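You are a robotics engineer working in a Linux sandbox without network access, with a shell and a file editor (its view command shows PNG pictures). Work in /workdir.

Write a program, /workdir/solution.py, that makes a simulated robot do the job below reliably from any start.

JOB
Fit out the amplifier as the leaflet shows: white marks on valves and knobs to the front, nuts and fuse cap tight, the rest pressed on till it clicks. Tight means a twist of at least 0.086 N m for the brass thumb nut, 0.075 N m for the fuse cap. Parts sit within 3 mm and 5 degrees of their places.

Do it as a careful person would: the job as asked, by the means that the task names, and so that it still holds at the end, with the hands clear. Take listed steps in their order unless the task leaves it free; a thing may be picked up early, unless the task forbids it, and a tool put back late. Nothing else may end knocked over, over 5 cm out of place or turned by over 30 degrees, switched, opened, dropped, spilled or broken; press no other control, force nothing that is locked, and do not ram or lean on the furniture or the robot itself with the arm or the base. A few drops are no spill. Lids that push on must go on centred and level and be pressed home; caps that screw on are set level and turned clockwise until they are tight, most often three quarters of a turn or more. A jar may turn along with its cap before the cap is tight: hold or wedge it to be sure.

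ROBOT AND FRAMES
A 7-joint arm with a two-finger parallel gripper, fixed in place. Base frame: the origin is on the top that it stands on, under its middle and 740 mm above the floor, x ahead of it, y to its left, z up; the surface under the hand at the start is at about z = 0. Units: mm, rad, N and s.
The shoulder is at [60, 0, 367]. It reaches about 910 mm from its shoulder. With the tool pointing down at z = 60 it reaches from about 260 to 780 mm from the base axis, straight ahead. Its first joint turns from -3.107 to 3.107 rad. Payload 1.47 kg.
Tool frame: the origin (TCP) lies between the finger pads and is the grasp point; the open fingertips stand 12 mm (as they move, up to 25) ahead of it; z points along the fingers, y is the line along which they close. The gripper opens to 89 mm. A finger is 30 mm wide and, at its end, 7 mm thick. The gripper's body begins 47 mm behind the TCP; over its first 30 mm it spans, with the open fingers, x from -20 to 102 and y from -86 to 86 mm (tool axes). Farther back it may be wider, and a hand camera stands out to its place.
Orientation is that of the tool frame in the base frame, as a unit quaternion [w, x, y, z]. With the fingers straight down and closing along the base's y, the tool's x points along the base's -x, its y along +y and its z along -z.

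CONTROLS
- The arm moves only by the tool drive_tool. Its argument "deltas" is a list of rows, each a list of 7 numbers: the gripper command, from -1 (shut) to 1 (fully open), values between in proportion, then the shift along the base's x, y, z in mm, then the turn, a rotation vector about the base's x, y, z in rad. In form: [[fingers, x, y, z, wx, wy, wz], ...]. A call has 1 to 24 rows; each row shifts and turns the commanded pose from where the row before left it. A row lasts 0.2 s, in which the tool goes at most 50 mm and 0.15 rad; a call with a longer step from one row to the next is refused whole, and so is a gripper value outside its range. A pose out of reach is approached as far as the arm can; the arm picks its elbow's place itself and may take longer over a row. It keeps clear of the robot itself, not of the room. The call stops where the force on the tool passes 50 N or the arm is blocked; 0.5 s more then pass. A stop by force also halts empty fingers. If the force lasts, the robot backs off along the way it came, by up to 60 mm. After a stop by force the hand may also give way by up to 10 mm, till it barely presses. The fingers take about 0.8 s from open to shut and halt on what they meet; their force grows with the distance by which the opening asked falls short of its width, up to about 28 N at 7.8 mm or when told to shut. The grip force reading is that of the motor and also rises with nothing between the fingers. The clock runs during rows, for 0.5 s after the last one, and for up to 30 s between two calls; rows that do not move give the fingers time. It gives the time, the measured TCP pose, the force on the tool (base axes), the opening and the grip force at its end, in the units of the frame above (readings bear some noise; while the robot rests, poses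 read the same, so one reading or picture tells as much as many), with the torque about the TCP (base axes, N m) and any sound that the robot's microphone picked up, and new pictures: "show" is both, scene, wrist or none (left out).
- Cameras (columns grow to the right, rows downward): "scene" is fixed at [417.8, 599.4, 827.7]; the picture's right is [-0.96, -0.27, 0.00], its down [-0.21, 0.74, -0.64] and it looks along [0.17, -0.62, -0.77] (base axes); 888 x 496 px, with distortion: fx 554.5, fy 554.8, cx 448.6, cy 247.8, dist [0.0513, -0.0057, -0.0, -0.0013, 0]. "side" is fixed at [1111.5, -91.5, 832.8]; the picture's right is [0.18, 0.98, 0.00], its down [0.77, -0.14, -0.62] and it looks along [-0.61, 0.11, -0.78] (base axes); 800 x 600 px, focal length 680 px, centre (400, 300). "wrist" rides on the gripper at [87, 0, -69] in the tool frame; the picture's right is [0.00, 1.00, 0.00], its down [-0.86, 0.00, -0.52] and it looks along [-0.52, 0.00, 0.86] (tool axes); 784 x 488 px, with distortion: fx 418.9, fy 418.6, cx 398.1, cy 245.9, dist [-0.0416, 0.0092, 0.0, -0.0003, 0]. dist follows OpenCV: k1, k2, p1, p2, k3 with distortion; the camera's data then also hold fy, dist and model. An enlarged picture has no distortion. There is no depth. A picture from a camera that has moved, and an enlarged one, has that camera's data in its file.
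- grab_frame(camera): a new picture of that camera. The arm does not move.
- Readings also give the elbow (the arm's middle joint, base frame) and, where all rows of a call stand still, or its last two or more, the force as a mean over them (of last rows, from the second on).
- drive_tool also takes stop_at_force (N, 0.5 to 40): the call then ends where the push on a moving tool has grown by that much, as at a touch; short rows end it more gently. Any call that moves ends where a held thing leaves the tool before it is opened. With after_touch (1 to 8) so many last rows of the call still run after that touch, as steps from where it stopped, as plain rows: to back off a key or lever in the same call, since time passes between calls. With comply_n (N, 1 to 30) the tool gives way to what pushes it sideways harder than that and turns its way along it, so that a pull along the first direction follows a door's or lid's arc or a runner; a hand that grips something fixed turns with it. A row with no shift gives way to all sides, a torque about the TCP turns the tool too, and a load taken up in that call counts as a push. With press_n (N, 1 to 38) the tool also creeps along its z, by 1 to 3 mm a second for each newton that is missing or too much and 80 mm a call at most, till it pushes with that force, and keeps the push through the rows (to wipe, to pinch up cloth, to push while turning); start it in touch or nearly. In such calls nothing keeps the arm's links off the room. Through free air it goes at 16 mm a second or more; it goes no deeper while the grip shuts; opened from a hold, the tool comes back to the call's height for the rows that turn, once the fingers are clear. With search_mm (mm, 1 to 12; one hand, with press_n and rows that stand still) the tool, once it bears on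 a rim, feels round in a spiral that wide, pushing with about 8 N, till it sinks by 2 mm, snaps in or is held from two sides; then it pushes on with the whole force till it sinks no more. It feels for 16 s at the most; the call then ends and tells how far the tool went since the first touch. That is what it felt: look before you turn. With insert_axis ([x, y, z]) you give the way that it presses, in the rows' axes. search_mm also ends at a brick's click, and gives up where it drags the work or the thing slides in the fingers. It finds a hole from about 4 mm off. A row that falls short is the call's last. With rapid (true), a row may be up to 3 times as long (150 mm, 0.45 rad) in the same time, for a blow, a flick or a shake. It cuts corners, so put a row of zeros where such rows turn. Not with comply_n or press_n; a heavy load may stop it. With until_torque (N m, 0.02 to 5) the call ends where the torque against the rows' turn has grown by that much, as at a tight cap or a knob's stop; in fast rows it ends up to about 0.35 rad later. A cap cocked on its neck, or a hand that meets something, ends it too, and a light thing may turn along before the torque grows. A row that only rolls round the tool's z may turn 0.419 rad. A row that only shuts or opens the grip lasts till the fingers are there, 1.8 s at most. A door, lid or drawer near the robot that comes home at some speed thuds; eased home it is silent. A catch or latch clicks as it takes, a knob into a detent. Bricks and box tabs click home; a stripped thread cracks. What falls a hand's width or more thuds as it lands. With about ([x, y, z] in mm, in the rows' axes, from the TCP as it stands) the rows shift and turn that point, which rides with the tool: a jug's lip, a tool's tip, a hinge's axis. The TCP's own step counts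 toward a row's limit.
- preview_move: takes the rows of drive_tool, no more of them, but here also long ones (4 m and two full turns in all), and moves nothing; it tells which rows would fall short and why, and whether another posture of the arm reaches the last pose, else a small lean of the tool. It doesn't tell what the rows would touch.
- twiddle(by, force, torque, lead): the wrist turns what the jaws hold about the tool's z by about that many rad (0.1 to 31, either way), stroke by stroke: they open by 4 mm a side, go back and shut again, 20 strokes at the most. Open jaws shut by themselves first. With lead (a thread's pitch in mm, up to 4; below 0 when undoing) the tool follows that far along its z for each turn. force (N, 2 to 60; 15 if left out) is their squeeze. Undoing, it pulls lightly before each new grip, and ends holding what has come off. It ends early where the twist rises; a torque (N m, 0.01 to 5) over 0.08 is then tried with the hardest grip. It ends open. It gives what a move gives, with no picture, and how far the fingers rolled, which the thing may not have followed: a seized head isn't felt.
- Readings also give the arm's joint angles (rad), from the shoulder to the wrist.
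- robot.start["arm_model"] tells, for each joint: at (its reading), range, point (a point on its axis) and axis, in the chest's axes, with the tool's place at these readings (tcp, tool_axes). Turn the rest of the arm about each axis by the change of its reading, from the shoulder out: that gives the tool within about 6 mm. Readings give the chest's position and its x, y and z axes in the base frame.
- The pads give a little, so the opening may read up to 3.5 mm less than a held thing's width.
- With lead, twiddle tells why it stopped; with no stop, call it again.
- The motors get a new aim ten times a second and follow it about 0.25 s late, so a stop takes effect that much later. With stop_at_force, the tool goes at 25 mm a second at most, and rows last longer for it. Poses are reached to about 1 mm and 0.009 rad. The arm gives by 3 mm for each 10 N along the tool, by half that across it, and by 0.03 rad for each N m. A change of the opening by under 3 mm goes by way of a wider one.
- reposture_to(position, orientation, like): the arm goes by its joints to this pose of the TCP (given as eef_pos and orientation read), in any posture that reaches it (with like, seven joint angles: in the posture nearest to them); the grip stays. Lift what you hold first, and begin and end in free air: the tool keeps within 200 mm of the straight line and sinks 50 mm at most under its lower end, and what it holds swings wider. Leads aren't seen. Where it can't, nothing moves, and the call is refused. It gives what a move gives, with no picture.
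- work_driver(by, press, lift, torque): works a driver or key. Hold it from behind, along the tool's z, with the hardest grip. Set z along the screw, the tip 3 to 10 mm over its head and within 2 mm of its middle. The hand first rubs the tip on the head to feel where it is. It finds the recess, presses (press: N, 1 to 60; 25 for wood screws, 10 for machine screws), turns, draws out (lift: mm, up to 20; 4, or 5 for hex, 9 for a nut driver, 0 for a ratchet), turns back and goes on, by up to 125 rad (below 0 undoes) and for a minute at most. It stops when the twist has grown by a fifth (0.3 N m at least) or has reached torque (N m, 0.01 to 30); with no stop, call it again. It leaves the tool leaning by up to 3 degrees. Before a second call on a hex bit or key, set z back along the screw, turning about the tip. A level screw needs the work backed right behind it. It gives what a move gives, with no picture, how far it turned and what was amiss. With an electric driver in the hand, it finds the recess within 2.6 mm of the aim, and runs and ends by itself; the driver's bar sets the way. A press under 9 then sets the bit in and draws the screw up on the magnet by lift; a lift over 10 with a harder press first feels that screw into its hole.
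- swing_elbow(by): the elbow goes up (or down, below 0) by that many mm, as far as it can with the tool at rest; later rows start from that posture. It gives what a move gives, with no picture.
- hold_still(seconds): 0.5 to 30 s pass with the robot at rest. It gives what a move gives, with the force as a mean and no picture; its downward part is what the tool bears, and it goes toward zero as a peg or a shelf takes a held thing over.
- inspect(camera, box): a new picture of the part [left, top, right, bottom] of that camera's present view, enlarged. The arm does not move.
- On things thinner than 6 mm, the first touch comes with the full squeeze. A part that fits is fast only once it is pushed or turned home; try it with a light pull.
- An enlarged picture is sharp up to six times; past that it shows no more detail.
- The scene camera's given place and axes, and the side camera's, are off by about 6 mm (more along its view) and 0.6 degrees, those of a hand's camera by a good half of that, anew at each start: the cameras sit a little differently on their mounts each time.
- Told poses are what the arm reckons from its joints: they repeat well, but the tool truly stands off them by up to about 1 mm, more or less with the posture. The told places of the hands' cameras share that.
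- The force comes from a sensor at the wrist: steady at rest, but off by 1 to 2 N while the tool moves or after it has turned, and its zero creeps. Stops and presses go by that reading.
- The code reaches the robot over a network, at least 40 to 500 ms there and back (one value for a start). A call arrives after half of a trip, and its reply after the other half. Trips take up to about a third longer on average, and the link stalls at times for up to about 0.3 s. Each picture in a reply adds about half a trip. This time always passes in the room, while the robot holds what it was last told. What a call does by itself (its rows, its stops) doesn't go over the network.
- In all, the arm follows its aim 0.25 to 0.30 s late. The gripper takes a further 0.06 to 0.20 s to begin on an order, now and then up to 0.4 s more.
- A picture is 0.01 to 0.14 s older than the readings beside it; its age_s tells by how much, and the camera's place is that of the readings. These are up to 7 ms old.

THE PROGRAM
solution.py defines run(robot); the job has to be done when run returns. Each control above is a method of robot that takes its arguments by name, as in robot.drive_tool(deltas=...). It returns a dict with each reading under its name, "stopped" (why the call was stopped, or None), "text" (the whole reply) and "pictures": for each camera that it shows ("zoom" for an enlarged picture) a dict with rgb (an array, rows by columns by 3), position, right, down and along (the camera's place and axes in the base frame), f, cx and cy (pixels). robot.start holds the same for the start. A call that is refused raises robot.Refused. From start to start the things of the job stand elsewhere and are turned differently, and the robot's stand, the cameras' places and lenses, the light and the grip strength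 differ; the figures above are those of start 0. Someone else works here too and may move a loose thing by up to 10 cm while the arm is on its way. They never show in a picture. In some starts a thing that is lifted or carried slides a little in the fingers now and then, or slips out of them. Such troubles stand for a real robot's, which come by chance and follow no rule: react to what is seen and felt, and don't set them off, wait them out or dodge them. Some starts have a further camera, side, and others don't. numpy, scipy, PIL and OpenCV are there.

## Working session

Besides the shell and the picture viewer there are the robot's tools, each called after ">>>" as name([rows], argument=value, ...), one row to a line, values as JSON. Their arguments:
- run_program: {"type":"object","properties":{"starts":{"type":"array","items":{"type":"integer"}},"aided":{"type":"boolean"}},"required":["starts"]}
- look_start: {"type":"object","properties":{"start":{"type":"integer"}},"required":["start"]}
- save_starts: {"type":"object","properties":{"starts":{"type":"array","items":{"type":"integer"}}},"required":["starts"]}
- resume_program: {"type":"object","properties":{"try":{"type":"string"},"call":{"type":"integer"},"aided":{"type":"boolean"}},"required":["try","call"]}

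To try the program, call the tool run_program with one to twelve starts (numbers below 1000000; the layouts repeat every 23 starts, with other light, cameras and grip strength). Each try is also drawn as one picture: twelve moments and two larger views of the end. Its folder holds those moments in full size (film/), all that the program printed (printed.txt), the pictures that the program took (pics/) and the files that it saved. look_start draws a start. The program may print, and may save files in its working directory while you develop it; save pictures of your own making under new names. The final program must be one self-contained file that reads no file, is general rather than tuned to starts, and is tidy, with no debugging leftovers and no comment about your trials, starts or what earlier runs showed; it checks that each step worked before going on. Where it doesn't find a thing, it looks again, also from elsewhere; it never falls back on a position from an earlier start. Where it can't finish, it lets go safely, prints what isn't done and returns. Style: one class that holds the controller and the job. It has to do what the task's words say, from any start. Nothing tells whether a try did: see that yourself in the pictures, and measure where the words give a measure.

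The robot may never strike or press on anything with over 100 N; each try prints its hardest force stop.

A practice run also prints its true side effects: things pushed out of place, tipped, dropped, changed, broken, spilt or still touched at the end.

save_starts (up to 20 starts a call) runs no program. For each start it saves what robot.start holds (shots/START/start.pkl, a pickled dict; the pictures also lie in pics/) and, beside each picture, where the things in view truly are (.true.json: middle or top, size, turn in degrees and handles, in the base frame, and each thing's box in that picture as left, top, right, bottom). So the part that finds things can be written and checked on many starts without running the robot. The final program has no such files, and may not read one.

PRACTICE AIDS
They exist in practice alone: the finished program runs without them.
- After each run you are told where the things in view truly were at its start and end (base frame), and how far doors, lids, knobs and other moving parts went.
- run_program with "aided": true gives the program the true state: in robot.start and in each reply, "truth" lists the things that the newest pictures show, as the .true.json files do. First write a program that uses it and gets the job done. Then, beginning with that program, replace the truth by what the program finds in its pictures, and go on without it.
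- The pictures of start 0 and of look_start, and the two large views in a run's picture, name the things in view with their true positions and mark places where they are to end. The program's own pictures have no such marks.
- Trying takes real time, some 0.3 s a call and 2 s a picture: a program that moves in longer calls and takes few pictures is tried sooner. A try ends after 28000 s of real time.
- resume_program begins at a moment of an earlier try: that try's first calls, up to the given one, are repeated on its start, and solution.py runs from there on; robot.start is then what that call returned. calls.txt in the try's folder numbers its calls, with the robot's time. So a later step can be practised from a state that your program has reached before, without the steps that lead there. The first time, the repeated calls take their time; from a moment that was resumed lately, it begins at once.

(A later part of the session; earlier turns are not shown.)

View /workdir/runs/003_start18/pics/000_side.png

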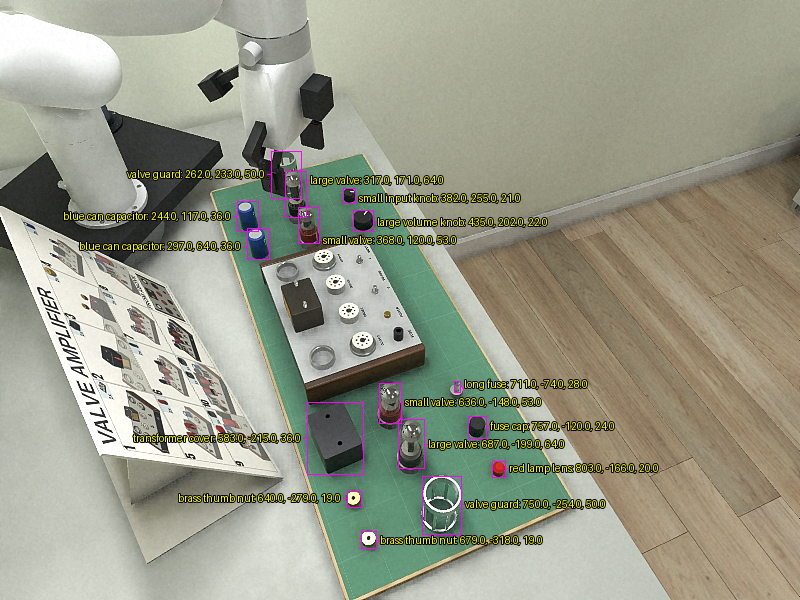

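View /workdir/runs/003_start18/pics/000_wrist.png

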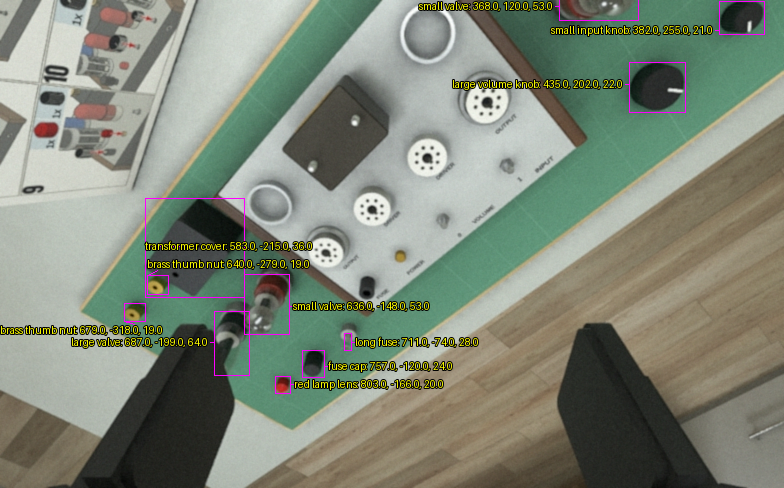

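```bash
cd /workdir; cat > solution.py <<'EOF'
import numpy as np, cv2, pickle, os
from scipy.spatial.transform import Rotation as Rot
def Rq(q): return Rot.from_quat([q[1],q[2],q[3],q[0]])
def down(yaw):
    # camera side (tool x) points along yaw
    x=np.array([np.cos(yaw),np.sin(yaw),0]); z=np.array([0,0,-1.]); return Rot.from_matrix(np.c_[x,np.cross(z,x),z])
def run(robot):
    st={'r':robot.start}
    print(os.getcwd(), os.listdir('.'))
    def go(p,R,g=1):
        r=st['r']; p0=np.array(r['eef_pos']); R0=Rq(r['orientation'])
        d=np.array(p)-p0; w=(R*R0.inv()).as_rotvec()
        n=int(max(1,np.ceil(np.linalg.norm(d)/40),np.ceil(np.linalg.norm(w)/0.14)))
        rows=[[g,*(d/n),*(w/n)]]*n
        for i in range(0,n,24):
            st['r']=robot.drive_tool(deltas=[list(map(float,x)) for x in rows[i:i+24]],show='none')
        print(st['r']['text'])
    def zoom(c,b):
        r=robot.inspect(camera=c,box=b); print(r['text']); z=r['pictures']['zoom']; print({k:(v if k!='rgb' else v.shape) for k,v in z.items()})
    go([451,-103,400],down(np.pi))
    go([480,100,400],down(np.pi))
    zoom('scene',[140,50,440,320])
    for b in [[140,100,280,210],[250,70,400,180],[160,180,300,280],[280,130,420,240],[190,220,320,320],[300,180,430,280]]:
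        zoom('scene',b)
    print([x for x in dir(robot) if not x.startswith('_')])
EOF
```

```text
(no output)
```

>>> run_program(starts=[13])

```text
start 13: the program ran to its end; ended at 6 s after 9 calls; force stops 0; side effects: none; picture: runs/004_start13/film.png
truly, at the start (base frame, mm): transformer cover middle [583.0, -215.0, 36.0], turned 138.0 degrees; long fuse middle [711.0, -74.0, 28.0], turned 135.0 degrees; brass thumb nut middle [640.0, -279.0, 19.0], turned 135.0 degrees; blue can capacitor middle [297.0, 64.0, 36.0], turned 135.0 degrees; small valve middle [636.0, -148.0, 53.0], turned 170.0 degrees; large valve middle [687.0, -199.0, 64.0], turned 114.0 degrees; valve guard middle [750.0, -254.0, 50.0], turned 135.0 degrees; brass thumb nut middle [679.0, -318.0, 19.0], turned 135.0 degrees; blue can capacitor middle [244.0, 117.0, 36.0], turned 135.0 degrees; small valve middle [368.0, 120.0, 53.0], turned 85.0 degrees; large valve middle [317.0, 171.0, 64.0], turned 165.0 degrees; valve guard middle [262.0, 233.0, 50.0], turned 135.0 degrees; fuse cap middle [757.0, -120.0, 24.0], turned 135.0 degrees; red lamp lens middle [803.0, -166.0, 20.0], turned 135.0 degrees; large volume knob middle [435.0, 202.0, 22.0], turned 175.0 degrees; small input knob middle [382.0, 255.0, 21.0], turned 110.0 degrees
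truly, at the end (base frame, mm): transformer cover middle [583.0, -215.0, 36.0], turned 138.0 degrees; long fuse middle [711.0, -74.0, 28.0], turned 135.0 degrees; brass thumb nut middle [640.0, -279.0, 19.0], turned 135.0 degrees; blue can capacitor middle [297.0, 64.0, 36.0], turned 135.0 degrees; small valve middle [636.0, -148.0, 53.0], turned 170.0 degrees; large valve middle [687.0, -199.0, 64.0], turned 114.0 degrees; valve guard middle [750.0, -254.0, 50.0], turned 135.0 degrees; brass thumb nut middle [679.0, -318.0, 19.0], turned 135.0 degrees; blue can capacitor middle [244.0, 117.0, 36.0], turned 135.0 degrees; small valve middle [368.0, 120.0, 53.0], turned 85.0 degrees; large valve middle [317.0, 171.0, 64.0], turned 165.0 degrees; valve guard middle [262.0, 233.0, 50.0], turned 135.0 degrees; fuse cap middle [757.0, -120.0, 24.0], turned 135.0 degrees; red lamp lens middle [803.0, -166.0, 20.0], turned 135.0 degrees; large volume knob middle [435.0, 202.0, 22.0], turned 175.0 degrees; small input knob middle [382.0, 255.0, 21.0], turned 110.0 degrees
ntation: [0.0, -0.001, 1.0, -0.001]
force: [0.3, -0.1, 0.3]
moment: [0.01, 0.02, 0.0]
opening: 88.8
grasp_force: 0.1
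joint angles: [-1.499, -0.99, 1.122, 1.929, 0.864, 1.717, 2.663]
elbow: [90.0, 235.0, 546.9]
joints allow a turn about the tool's z of: [0.524, -6.283]
chest position: [0.2, -0.1, 366.9]
chest axes: [[1.0, 0.0001, 0.0], [-0.0001, 1.0, 0.0], [0.0, 0.0, 1.0]]
1.85 times; it has an f, cx and cy of its own
{'position': array([1267.1, -123.7,  668.7]), 'right': array([0.1524, 0.9883, 0.    ]), 'down': array([ 0.6028, -0.0929, -0.7925]), 'along': array([-0.7832,  0.1207, -0.6099]), 'f': 1080.9, 'cx': 733.3, 'cy': 364.4, 'age_s': 0.025, 'rgb': (498, 888, 3)}
4.56 times; it has an f, cx and cy of its own
{'position': array([1267.1, -123.7,  668.7]), 'right': array([0.1524, 0.9883, 0.    ]), 'down': array([ 0.6028, -0.0929, -0.7925]), 'along': array([-0.7832,  0.1207, -0.6099]), 'f': 2656.3, 'cx': 1517.0, 'cy': 667.8, 'age_s': 0.021, 'rgb': (498, 888, 3)}
4.55 times; it has an f, cx and cy of its own
{'position': array([1267.1, -123.7,  668.7]), 'right': array([0.1524, 0.9883, 0.    ]), 'down': array([ 0.6028, -0.0929, -0.7925]), 'along': array([-0.7832,  0.1207, -0.6099]), 'f': 2652.4, 'cx': 1002.0, 'cy': 804.4, 'age_s': 0.048, 'rgb': (498, 888, 3)}
5.01 times; it has an f, cx and cy of its own
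{'position': array([1267.1, -123.7,  668.7]), 'right': array([0.1524, 0.9883, 0.    ]), 'down': array([ 0.6028, -0.0929, -0.7925]), 'along': array([-0.7832,  0.1207, -0.6099]), 'f': 2918.3, 'cx': 1526.5, 'cy': 337.6, 'age_s': 0.021, 'rgb': (498, 888, 3)}
4.54 times; it has an f, cx and cy of its own
{'position': array([1267.1, -123.7,  668.7]), 'right': array([0.1524, 0.9883, 0.    ]), 'down': array([ 0.6028, -0.0929, -0.7925]), 'along': array([-0.7832,  0.1207, -0.6099]), 'f': 2646.8, 'cx': 889.3, 'cy': 533.4, 'age_s': 0.028, 'rgb': (498, 888, 3)}
5.00 times; it has an f, cx and cy of its own
{'position': array([1267.1, -123.7,  668.7]), 'right': array([0.1524, 0.9883, 0.    ]), 'down': array([ 0.6028, -0.0929, -0.7925]), 'along': array([-0.7832,  0.1207, -0.6099]), 'f': 2916.0, 'cx': 1403.7, 'cy': 138.5, 'age_s': 0.035, 'rgb': (498, 888, 3)}
4.99 times; it has an f, cx and cy of its own
{'position': array([1267.1, -123.7,  668.7]), 'right': array([0.1524, 0.9883, 0.    ]), 'down': array([ 0.6028, -0.0929, -0.7925]), 'along': array([-0.7832,  0.1207, -0.6099]), 'f': 2909.1, 'cx': 859.4, 'cy': 337.8, 'age_s': 0.042, 'rgb': (498, 888, 3)}
['Refused', 'start']
```

```bash
cd /workdir; ls -R runs/004_start13; cat runs/004_start13/calls.txt; head -30 runs/004_start13/printed.txt
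```

```text
runs/004_start13:
calls.txt
film
film.png
pics
printed.txt
solution.py

runs/004_start13/film:
00_0s.png
01_0s.png
02_0s.png
03_5s.png
04_5s.png
05_5s.png
06_5s.png
07_5s.png
08_5s.png
09_6s.png
10_6s.png
11_6s.png

runs/004_start13/pics:
000_scene.json
000_scene.png
000_side.json
000_side.png
000_wrist.json
000_wrist.png
003_zoom.json
003_zoom.png
004_zoom.json
004_zoom.png
005_zoom.json
005_zoom.png
006_zoom.json
006_zoom.png
007_zoom.json
007_zoom.png
009_zoom.json
009_zoom.png
010_zoom.json
010_zoom.png
1 1.0 s drive_tool
2 3.0 s drive_tool
3 3.3 s inspect
4 3.7 s inspect
5 4.2 s inspect
6 4.6 s inspect
7 5.1 s inspect
8 5.5 s inspect
9 6.0 s inspect
/workdir/runs/004_start13 ['.link', 'solution.py', 'printed.txt', 'pics']
time: 1.0
eef_pos: [451.1, -103.7, 400.1]
orientation: [0.0, -0.001, 1.0, 0.0]
force: [0.1, -0.4, -0.3]
moment: [0.07, 0.01, -0.01]
opening: 88.8
grasp_force: 0.1
joint angles: [-1.754, -0.805, 1.066, 2.042, 0.682, 1.564, 2.281]
elbow: [140.1, 182.0, 589.1]
joints allow a turn about the tool's z of: [1.222, -5.76]
chest position: [0.2, -0.1, 366.9]
chest axes: [[1.0, 0.0, 0.0], [0.0, 1.0, 0.0], [0.0, 0.0, 1.0]]
time: 3.0
eef_pos: [479.8, 100.7, 399.9]
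orientation: [0.0, -0.001, 1.0, -0.001]
force: [0.3, -0.1, 0.3]
moment: [0.01, 0.02, 0.0]
opening: 88.8
grasp_force: 0.1
joint angles: [-1.499, -0.99, 1.122, 1.929, 0.864, 1.717, 2.663]
elbow: [90.0, 235.0, 546.9]
joints allow a turn about the tool's z of: [0.524, -6.283]
chest position: [0.2, -0.1, 366.9]
chest axes: [[1.0, 0.0001, 0.0], [-0.0001, 1.0, 0.0], [0.0, 0.0, 1.0]]
1.85 times; it has an f, cx and cy of its own
{'position': array([1267.1, -123.7,  668.7]), 'right': array([0.1524, 0.9883, 0.    ]), 'down': array([ 0.6028, -0.0929, -0.7925]), 'along': array([-0.7832,  0.1207, -0.6099]), 'f': 1080.9, 'cx': 733.3, 'cy': 364.4, 'age_s': 0.025, 'rgb': (498, 888, 3)}
4.56 times; it has an f, cx and cy of its own
{'position': array([1267.1, -123.7,  668.7]), 'right': array([0.1524, 0.9883, 0.    ]), 'down': array([ 0.6028, -0.0929, -0.7925]), 'along': array([-0.7832,  0.1207, -0.6099]), 'f': 2656.3, 'cx': 1517.0, 'cy': 667.8, 'age_s': 0.021, 'rgb': (498, 888, 3)}
4.55 times; it has an f, cx and cy of its own
```

View /workdir/runs/004_start13/pics/003_zoom.png

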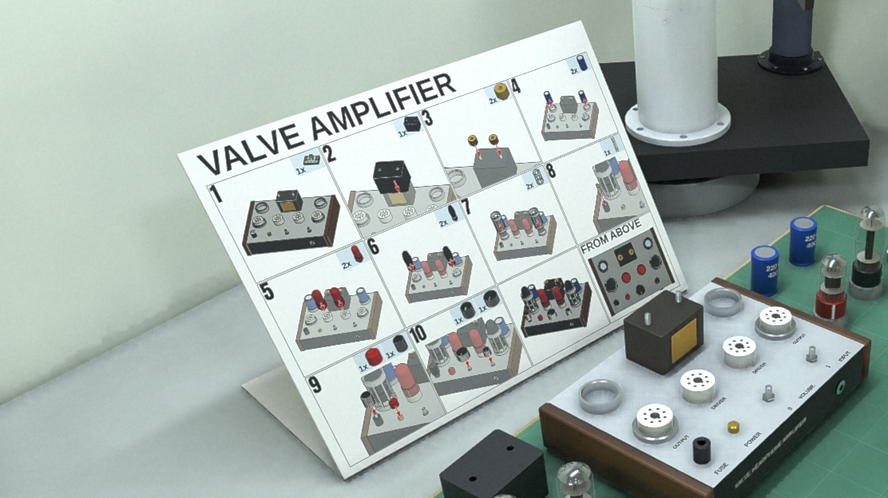

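```bash
cd /workdir; python3 -c "
import cv2,numpy as np
I=[cv2.imread(f'runs/004_start13/pics/{k:03d}_zoom.png') for k in (4,5,6,7,9,10)]
cv2.imwrite('view/a.png',np.vstack([np.hstack(I[i:i+2]) for i in (0,2,4)]))"
```

```text
(no output)
```

View /workdir/view/a.png

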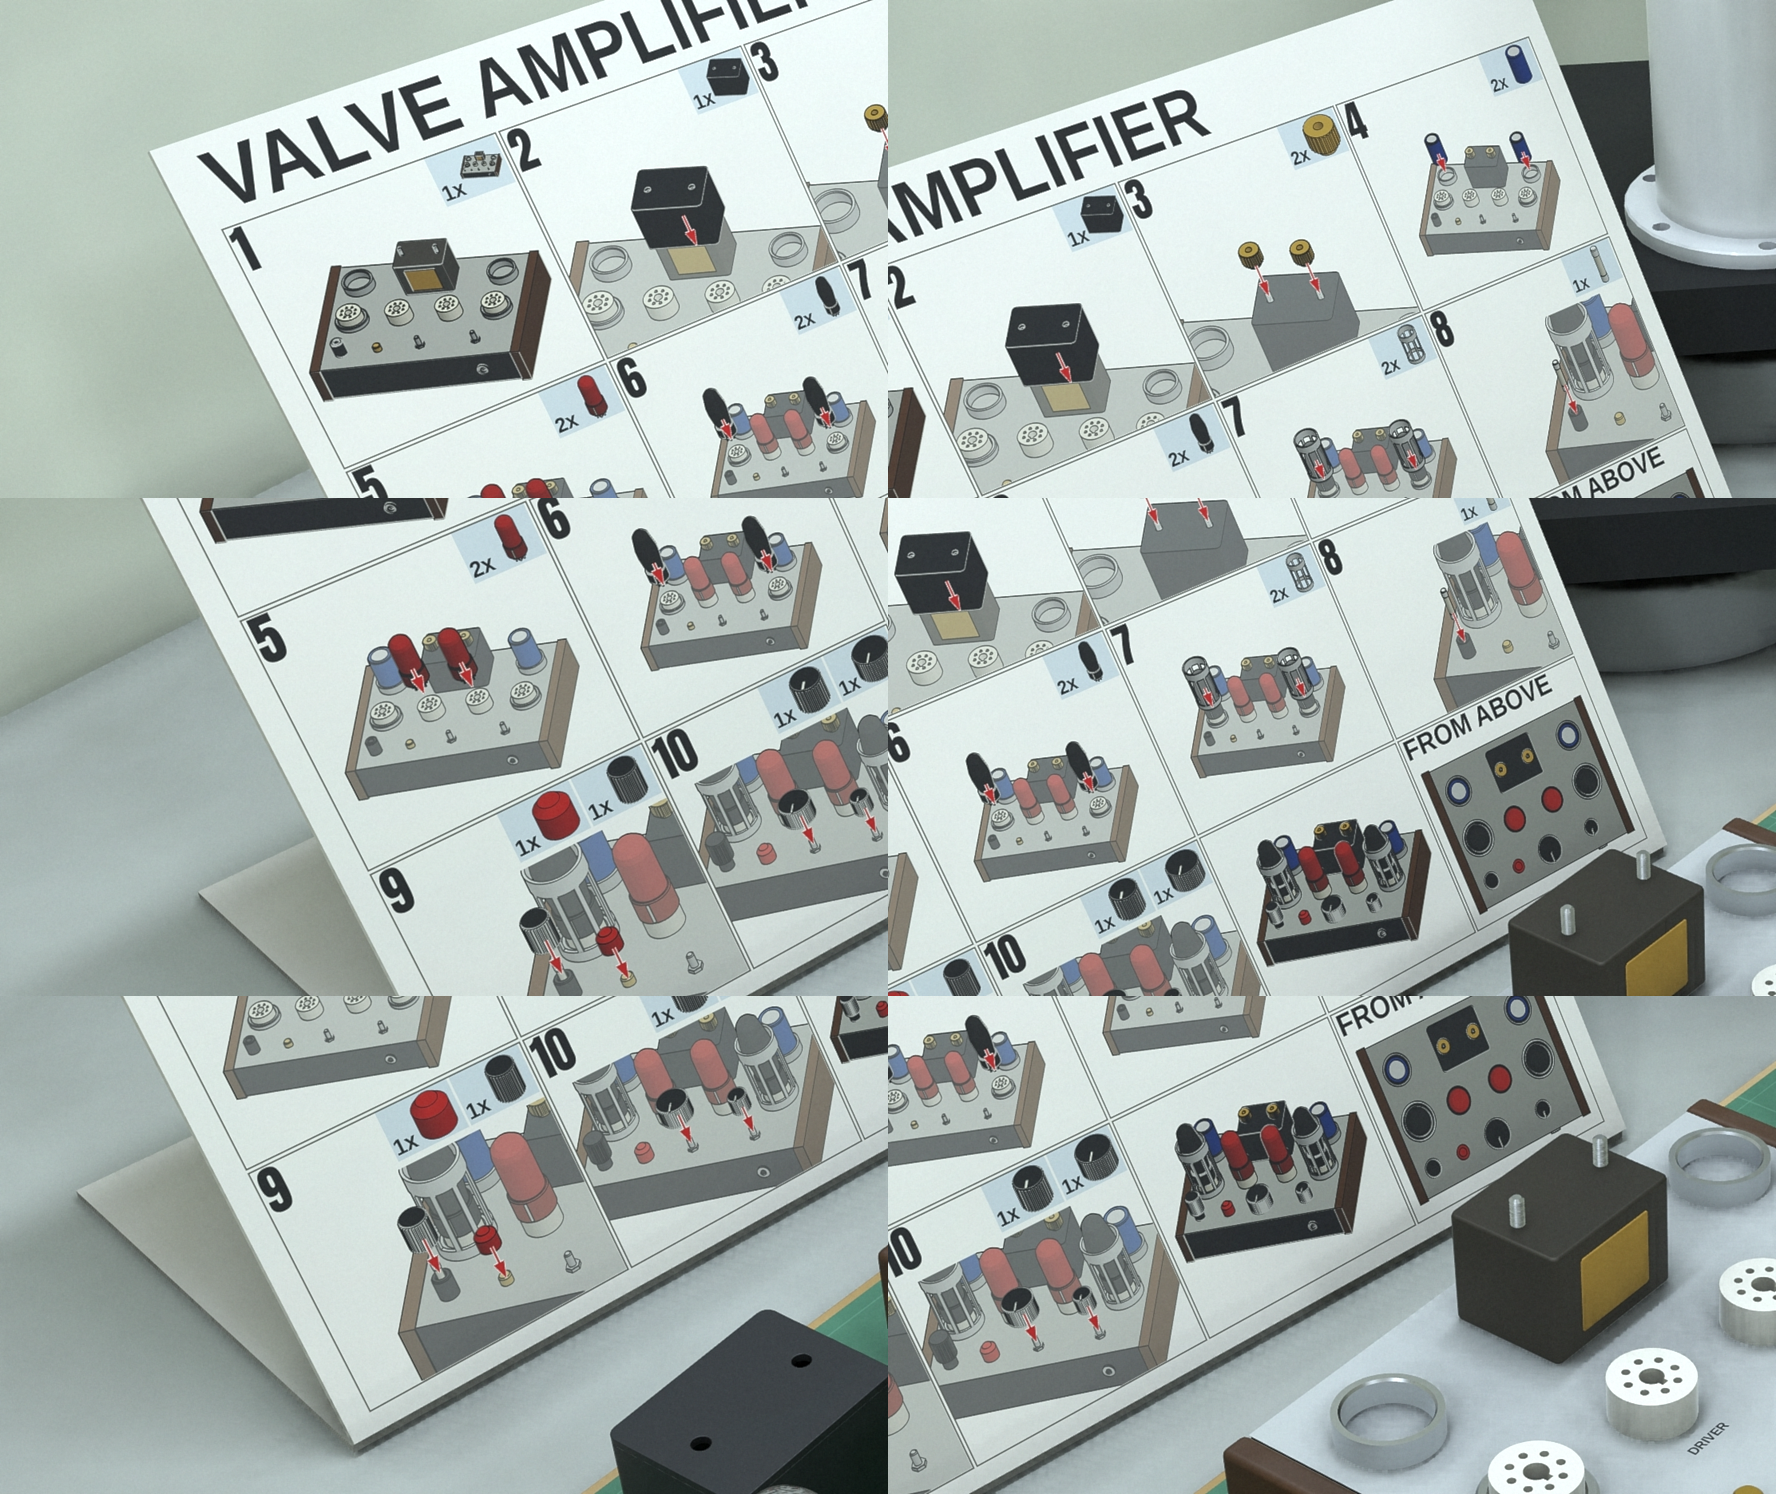

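```bash
cd /workdir; cat > dev.py <<'EOF'
import numpy as np, cv2, pickle, os
from scipy.spatial.transform import Rotation as Rot
np.set_printoptions(precision=2,suppress=True,linewidth=200)
def Rq(q): return Rot.from_quat([q[1],q[2],q[3],q[0]])
def qR(R):
    q=R.as_quat(); return [float(q[3]),float(q[0]),float(q[1]),float(q[2])]
def down(yaw,lean=0):
    # camera side (tool x) points along yaw (deg); lean (deg) about tool y
    yaw=np.radians(yaw)
    x=np.array([np.cos(yaw),np.sin(yaw),0]); z=np.array([0,0,-1.]); return Rot.from_matrix(np.c_[x,np.cross(z,x),z])*Rot.from_euler('y',lean,degrees=True)
O=np.array([506,-10.5,0]); c=np.sqrt(.5)
AX=np.array([[-c,-c,0],[c,-c,0],[0,0,1]])
def A(x,y,z): return O+AX@np.array([x,y,z])
def toA(p): return AX.T@(np.array(p)-O)
def proj(cam,P):
    P=np.atleast_2d(P)-cam['position']
    x=P@cam['right']/(P@cam['along']); y=P@cam['down']/(P@cam['along'])
    if 'dist' in cam:
        k1,k2,p1,p2,k3=cam['dist']; r2=x*x+y*y; s=1+k1*r2+k2*r2*r2+k3*r2**3
        x,y=x*s+2*p1*x*y+p2*(r2+2*x*x), y*s+p1*(r2+2*y*y)+2*p2*x*y
    return np.c_[cam['cx']+cam['f']*x,cam['cy']+cam.get('fy',cam['f'])*y]
class D:
    def __init__(s,robot):
        s.robot=robot; s.r=robot.start; s.g=s.r['opening']/44.5-1; s.g=min(1,s.g); s.log=[]
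        s.cp=np.array(s.r['eef_pos']); s.cR=Rq(s.r['orientation'])
    @property
    def p(s): return np.array(s.r['eef_pos'])
    @property
    def R(s): return Rq(s.r['orientation'])
    def show(s,tag=''):
        r=s.r; extra=[l for l in r['text'].split('\n') if not l.split(':')[0] in('time','eef_pos','orientation','force','moment','opening','grasp_force','joint angles','elbow','chest position','chest axes') and not l.startswith('joints allow')]
        print(tag,'t',r['time'],'A',toA(s.p),'F',AX.T@np.array(r['force']),'M',AX.T@np.array(r['moment']),'op',r['opening'],r['grasp_force'],'stop',r['stopped'],extra)
    def go(s,p,R=None,g=None,step=40,pad=0,tag='go',**kw):
        if g is not None: s.g=g
        if R is None: R=s.R
        d=np.array(p)-s.p; w=(R*s.R.inv()).as_rotvec()
        n=int(max(1,np.ceil(np.linalg.norm(d)/step),np.ceil(np.linalg.norm(w)/0.14)))
        rows=[[s.g,*(d/n),*(w/n)]]*n+[[s.g,0,0,0,0,0,0]]*pad
        for i in range(0,len(rows),24):
            s.r=s.robot.drive_tool(deltas=[list(map(float,x)) for x in rows[i:i+24]],show='none',**kw)
        s.show(tag)
    def rows(s,rows,tag='rows',**kw):
        s.r=s.robot.drive_tool(deltas=[list(map(float,x)) for x in rows],show='none',**kw); s.g=rows[-1][0]; s.show(tag)
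    def home(s):
        s.go(s.p+[0,0,max(0,380-s.p[2])])
        s.r=s.robot.reposture_to(position=[480,40,380],orientation=qR(down(45)),like=[0,-0.1,0,2,0,1.2,-0.8]); s.show('home'); print(s.r['joint angles'])
    def keep(s,name,pic):
        pic=dict(pic); pic['name']=name; pic['p']=s.p; pic['q']=s.r['orientation']; pic['opening']=s.r['opening']; pic['joints']=s.r['joint angles']
        cv2.imwrite(name+'.png',pic['rgb'][:,:,::-1]); pickle.dump(pic,open(name+'.pkl','wb')); return pic
    def snap(s,name,cam='wrist'):
        r=s.robot.grab_frame(camera=cam); s.last=s.keep(name,r['pictures'][cam]); return s.last
    def zoom(s,name,P,half,cam='wrist',ref=None):
        ref=ref or s.last
        u=proj(ref,P)[0]; dep=(np.array(P)-ref['position'])@ref['along']; h=half*ref['f']/dep
        H,W=ref['rgb'].shape[:2]
        b=[int(max(0,u[0]-h)),int(max(0,u[1]-h)),int(min(W,u[0]+h)),int(min(H,u[1]+h))]
        r=s.robot.inspect(camera=cam,box=b); return s.keep(name,r['pictures']['zoom'])
    def aim(s,P,yaw,dist,lean=0):
        R=down(yaw,lean); return np.array(P)-R.apply([87-0.5167*dist,0,-69+0.8562*dist]),R
EOF
cat > solution.py <<'EOF'
import sys; sys.path.insert(0,'/workdir')
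from dev import *
def run(robot):
    d=D(robot); d.home(); d.snap('home')
    d.go(*d.aim(A(0,0,60),45,300,31)); d.snap('top')
    for n,(x,y) in dict(a=(-70,35),b=(70,35),c=(-70,-35),e=(70,-35)).items(): d.zoom('top_'+n,A(x,y,60),50)
    d.go(*d.aim(A(0,0,60),45,260,0)); d.snap('front')
    for n,(x,y) in dict(a=(-70,35),b=(70,35),c=(-70,-35),e=(70,-35)).items(): d.zoom('front_'+n,A(x,y,60),50)
    d.go(*d.aim(A(250,0,50),45,280,0)); d.snap('right')
    for n,(x,y,z,h) in dict(cap=(200,95,36,35),sv=(189,5,53,50),lv=(261,5,64,55),gu=(344,0,50,55),lk=(200,-100,22,25),sk=(275,-100,22,20)).items(): d.zoom('right_'+n,A(x,y,z),h)
    d.go(A(0,0,300),down(45))
    d.go(*d.aim(A(-250,0,50),90,280,0)); d.snap('left')
    for n,(x,y,z,h) in dict(cov=(-199,90,36,50),nut=(-284,95,19,20),sv=(-189,5,53,50),lv=(-261,5,64,55),fu=(-189,-100,28,25),fc=(-254,-100,22,22),le=(-319,-100,20,20)).items():
        try: d.zoom('left_'+n,A(x,y,z),h)
        except Exception as e: print(n,e)
EOF
```

```text
(no output)
```

>>> run_program(starts=[0])

```text
start 0: the program ran to its end; ended at 22 s after 33 calls; force stops 0; side effects: none; picture: runs/005_start0/film.png
truly, at the start (base frame, mm): transformer cover middle [583.0, -216.0, 36.0], turned 138.0 degrees; long fuse middle [711.0, -74.0, 28.0], turned 135.0 degrees; brass thumb nut middle [640.0, -279.0, 19.0], turned 135.0 degrees; blue can capacitor middle [297.0, 64.0, 36.0], turned 135.0 degrees; small valve middle [636.0, -148.0, 53.0], turned 170.0 degrees; large valve middle [687.0, -199.0, 64.0], turned 114.0 degrees; valve guard middle [750.0, -255.0, 50.0], turned 135.0 degrees; brass thumb nut middle [679.0, -318.0, 19.0], turned 135.0 degrees; blue can capacitor middle [244.0, 117.0, 36.0],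 turned 135.0 degrees; small valve middle [368.0, 120.0, 53.0], turned 85.0 degrees; large valve middle [317.0, 171.0, 64.0], turned 165.0 degrees; valve guard middle [262.0, 233.0, 50.0], turned 135.0 degrees; fuse cap middle [757.0, -120.0, 24.0], turned 135.0 degrees; red lamp lens middle [803.0, -166.0, 20.0], turned 135.0 degrees; large volume knob middle [435.0, 202.0, 22.0], turned 175.0 degrees; small input knob middle [382.0, 255.0, 21.0], turned 110.0 degrees
truly, at the end (base frame, mm): transformer cover middle [583.0, -216.0, 36.0], turned 138.0 degrees; long fuse middle [711.0, -74.0, 28.0], turned 135.0 degrees; brass thumb nut middle [640.0, -279.0, 19.0], turned 135.0 degrees; blue can capacitor middle [297.0, 64.0, 36.0], turned 135.0 degrees; small valve middle [636.0, -148.0, 53.0], turned 170.0 degrees; large valve middle [687.0, -199.0, 64.0], turned 114.0 degrees; valve guard middle [750.0, -255.0, 50.0], turned 135.0 degrees; brass thumb nut middle [679.0, -318.0, 19.0], turned 135.0 degrees; blue can capacitor middle [244.0, 117.0, 36.0], turned 135.0 degrees; small valve middle [368.0, 120.0, 53.0], turned 85.0 degrees; large valve middle [317.0, 171.0, 64.0], turned 165.0 degrees; valve guard middle [262.0, 233.0, 50.0], turned 135.0 degrees; fuse cap middle [757.0, -120.0, 24.0], turned 135.0 degrees; red lamp lens middle [803.0, -166.0, 20.0], turned 135.0 degrees; large volume knob middle [435.0, 202.0, 22.0], turned 175.0 degrees; small input knob middle [382.0, 255.0, 21.0], turned 110.0 degrees
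go t 1.3 A [-18.46 262.27 380.4 ] F [ 0.07  0.21 -0.5 ] M [-0.03 -0.    0.  ] op 88.8 0.1 stop None []
home t 5.7 A [ 54.45 -17.54 380.4 ] F [ 0.    0.28 -0.1 ] M [-0.09 -0.01 -0.04] op 88.8 0.1 stop None []
[0.021, -0.188, 0.07, 2.087, 0.01, 1.243, -0.702]
go t 7.4 A [ -0.14  38.61 255.5 ] F [-0.07  0.07 -0.5 ] M [-0.08 -0.01 -0.05] op 88.8 0.0 stop None []
go t 10.2 A [ -0.78 -47.45 213.1 ] F [-0.42 -0.14 -0.1 ] M [-0.04 -0.06 -0.04] op 88.8 0.0 stop None []
go t 13.8 A [251.31 -56.99 221.4 ] F [-0.35  0.21 -0.1 ] M [-0.08 -0.07 -0.04] op 88.8 0.0 stop None []
go t 17.9 A [ -0.57  -0.85 299.6 ] F [-0.14 -0.14 -0.2 ] M [-0.03 -0.03 -0.05] op 88.8 0.0 stop None []
go t 19.8 A [-209.73  -40.31  221.6 ] F [-0.07 -0.35  0.3 ] M [-0.01 -0.01 -0.03] op 88.8 0.0 stop None []
```

```bash
cd /workdir; cat > mont.py <<'EOF'
import sys,cv2,numpy as np,glob
def mont(files,out,cols=2,w=None):
    I=[cv2.imread(f) if isinstance(f,str) else f for f in files]
    if w: I=[cv2.resize(i,(w,int(i.shape[0]*w/i.shape[1])),interpolation=cv2.INTER_AREA) for i in I]
    h=max(i.shape[0] for i in I); W=max(i.shape[1] for i in I)
    J=[]
    for i,f in zip(I,files):
        j=np.zeros((h,W,3),np.uint8); j[:i.shape[0],:i.shape[1]]=i
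        if isinstance(f,str): cv2.putText(j,f.split('/')[-1][:-4],(4,16),0,0.55,(0,255,255),1,cv2.LINE_AA)
        J.append(j)
    while len(J)%cols: J.append(J[0]*0)
    cv2.imwrite(out,np.vstack([np.hstack(J[k:k+cols]) for k in range(0,len(J),cols)]))
if __name__=='__main__':
    mont(sys.argv[4:],sys.argv[1],int(sys.argv[2]),int(sys.argv[3]) or None)
EOF
R=runs/005_start0; python3 mont.py view/a.png 2 0 $R/top.png $R/front.png $R/right.png $R/left.png;  python3 mont.py view/b.png 2 0 $R/top_?.png; python3 mont.py view/c.png 2 0 $R/front_?.png
```

```text
(no output)
```

View /workdir/view/a.png

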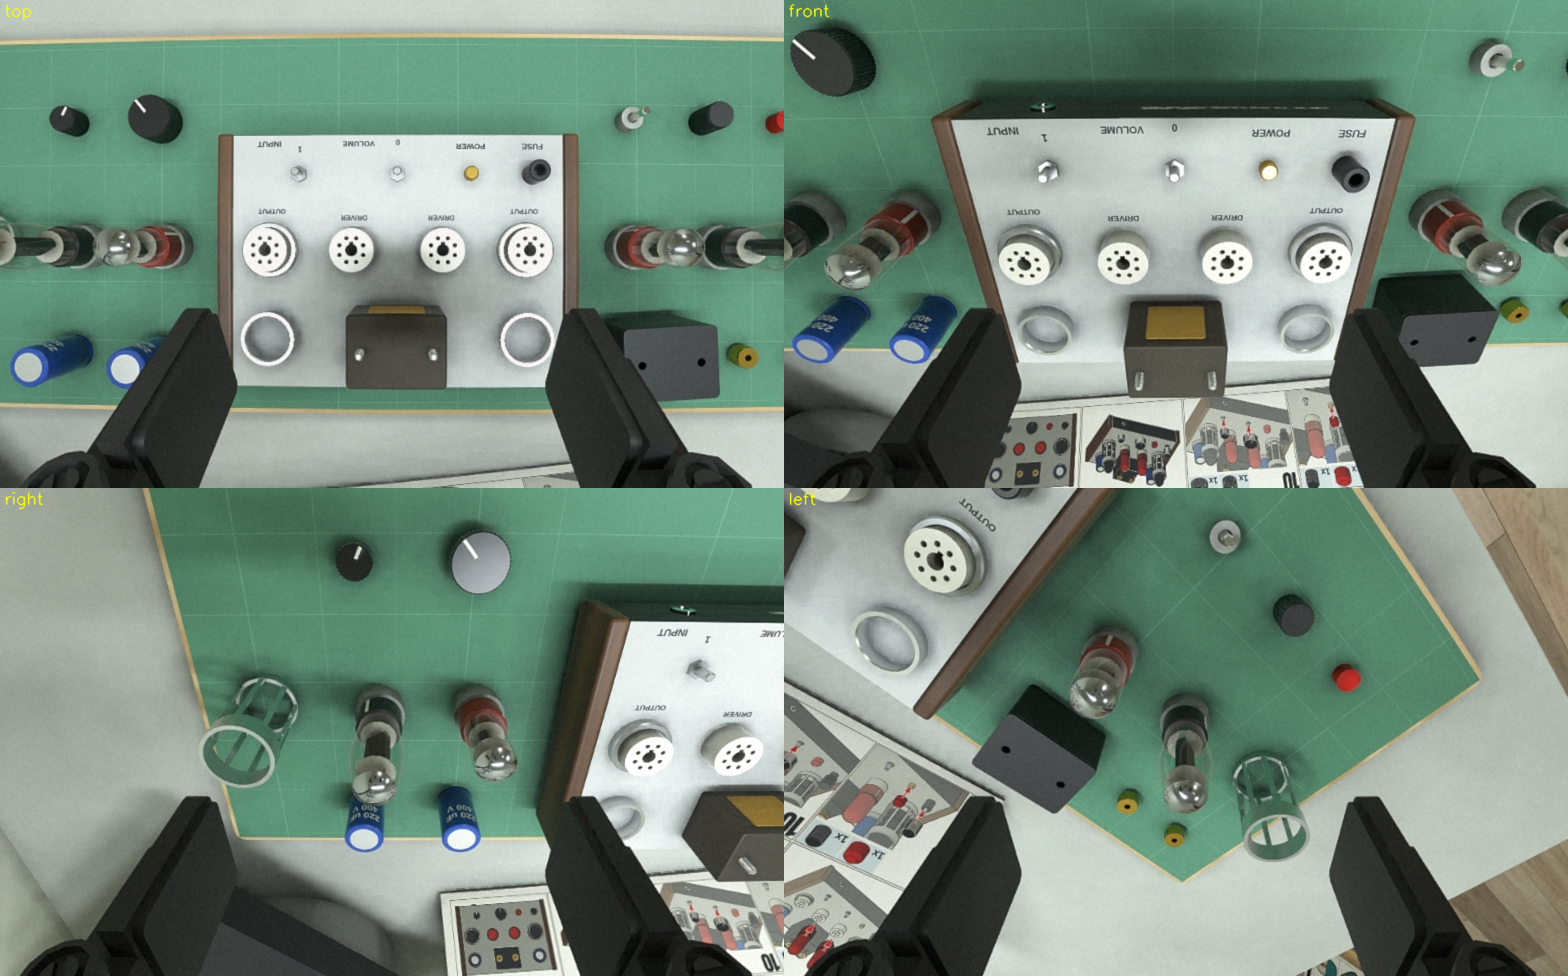

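View /workdir/view/b.png

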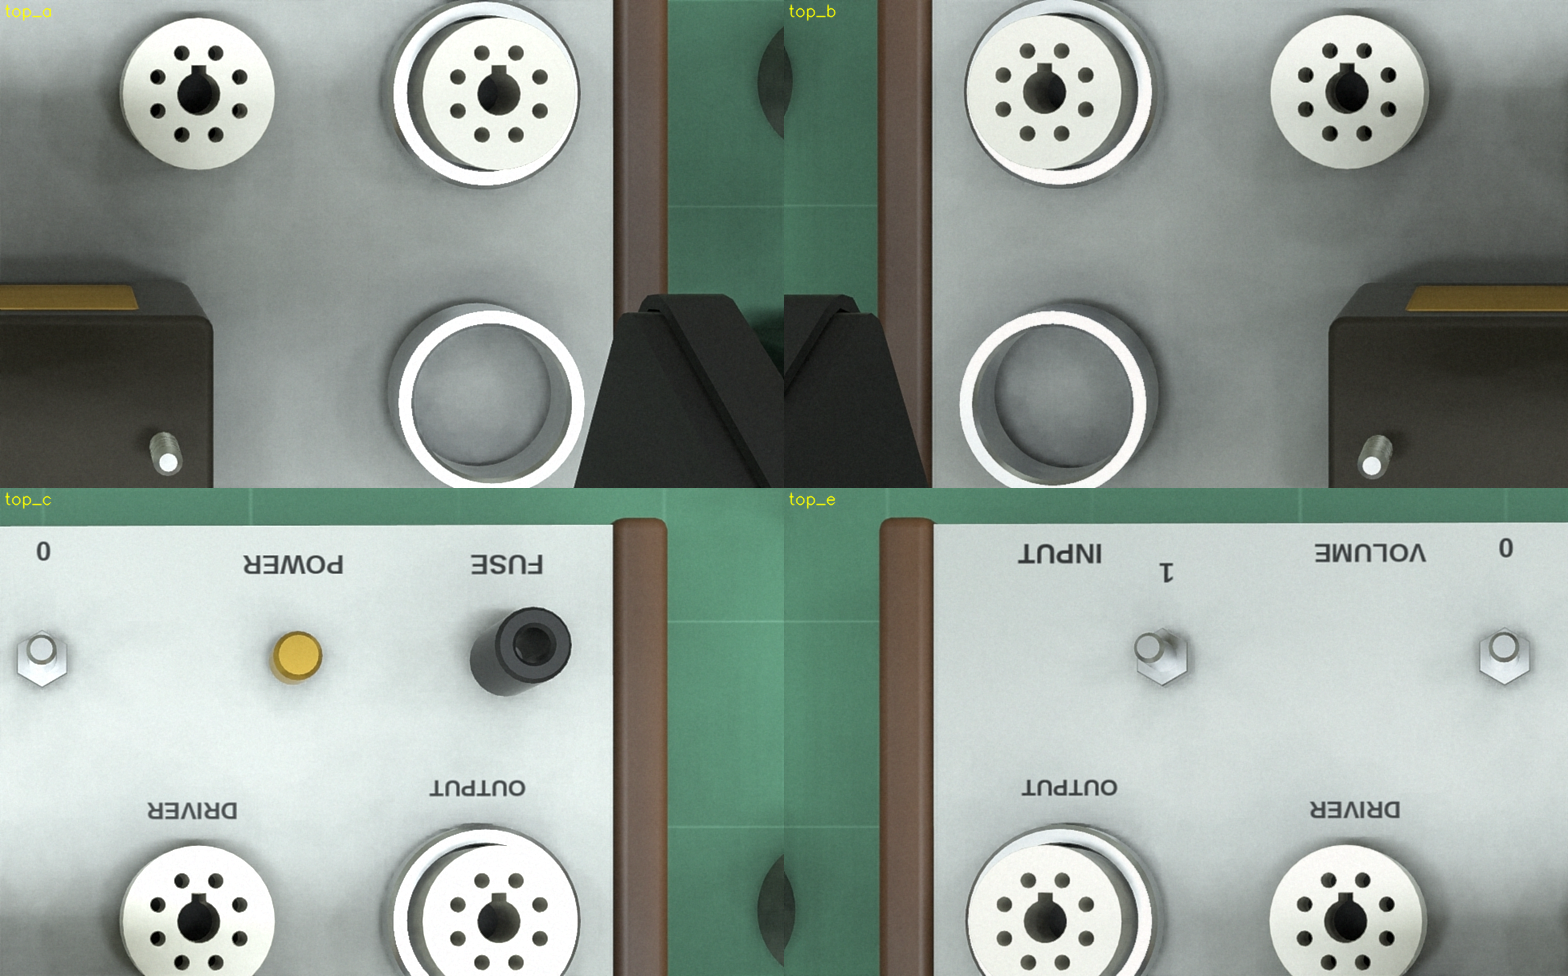

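View /workdir/view/c.png

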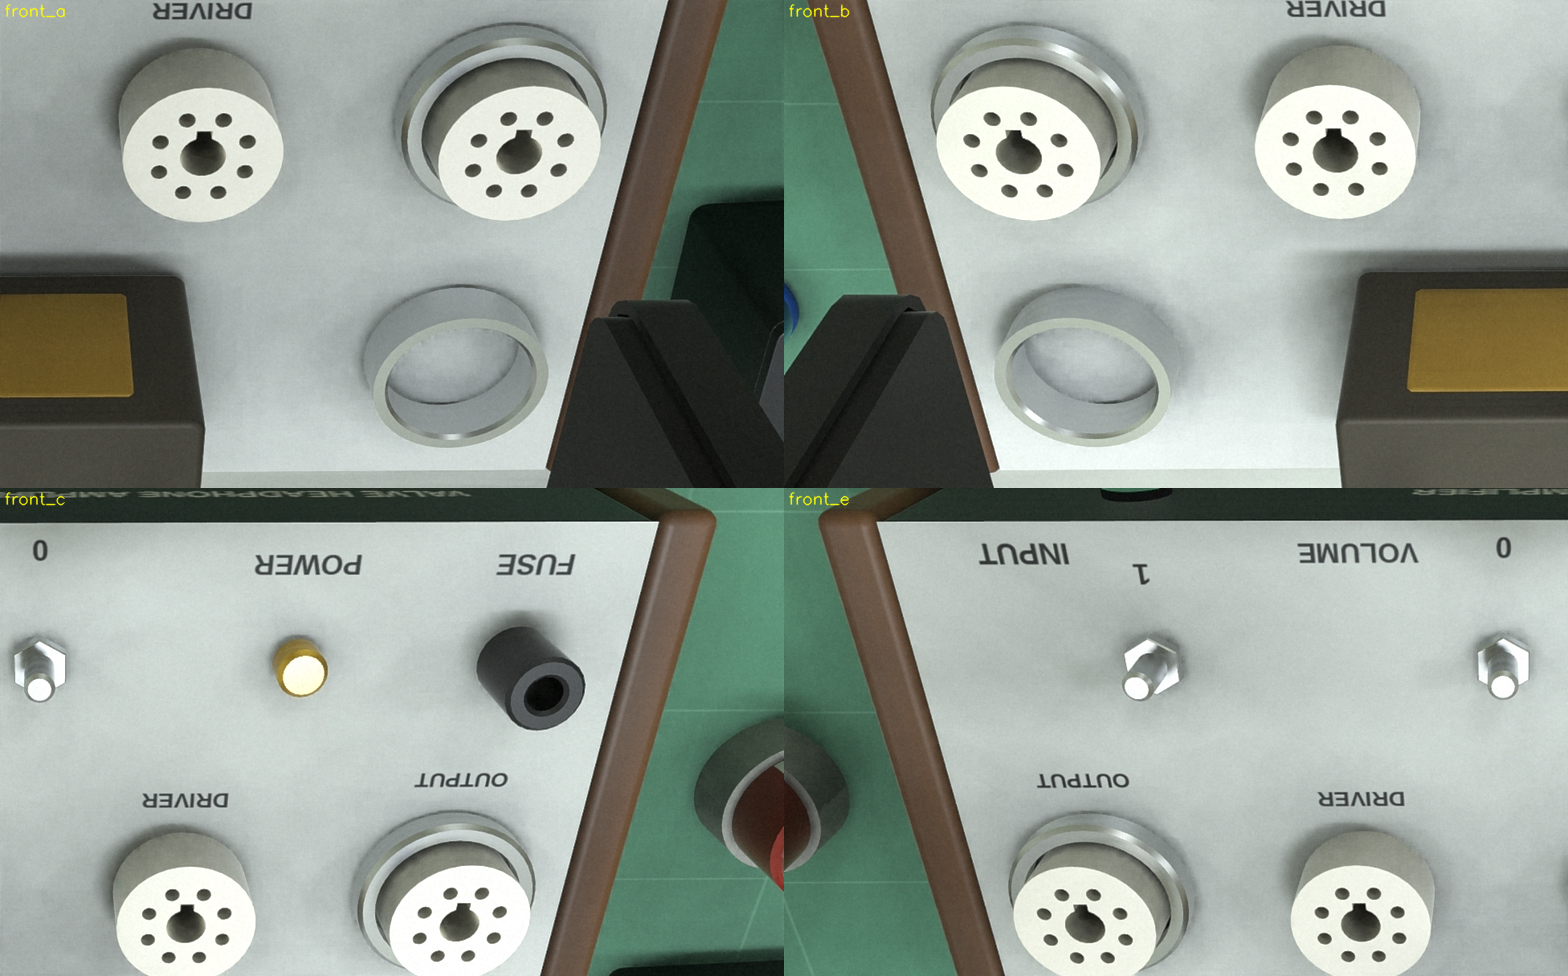

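```bash
cd /workdir; R=runs/005_start0; python3 mont.py view/a.png 2 0 $R/right_*.png;  python3 mont.py view/b.png 2 0 $R/left_*.png
```

```text
(no output)
```

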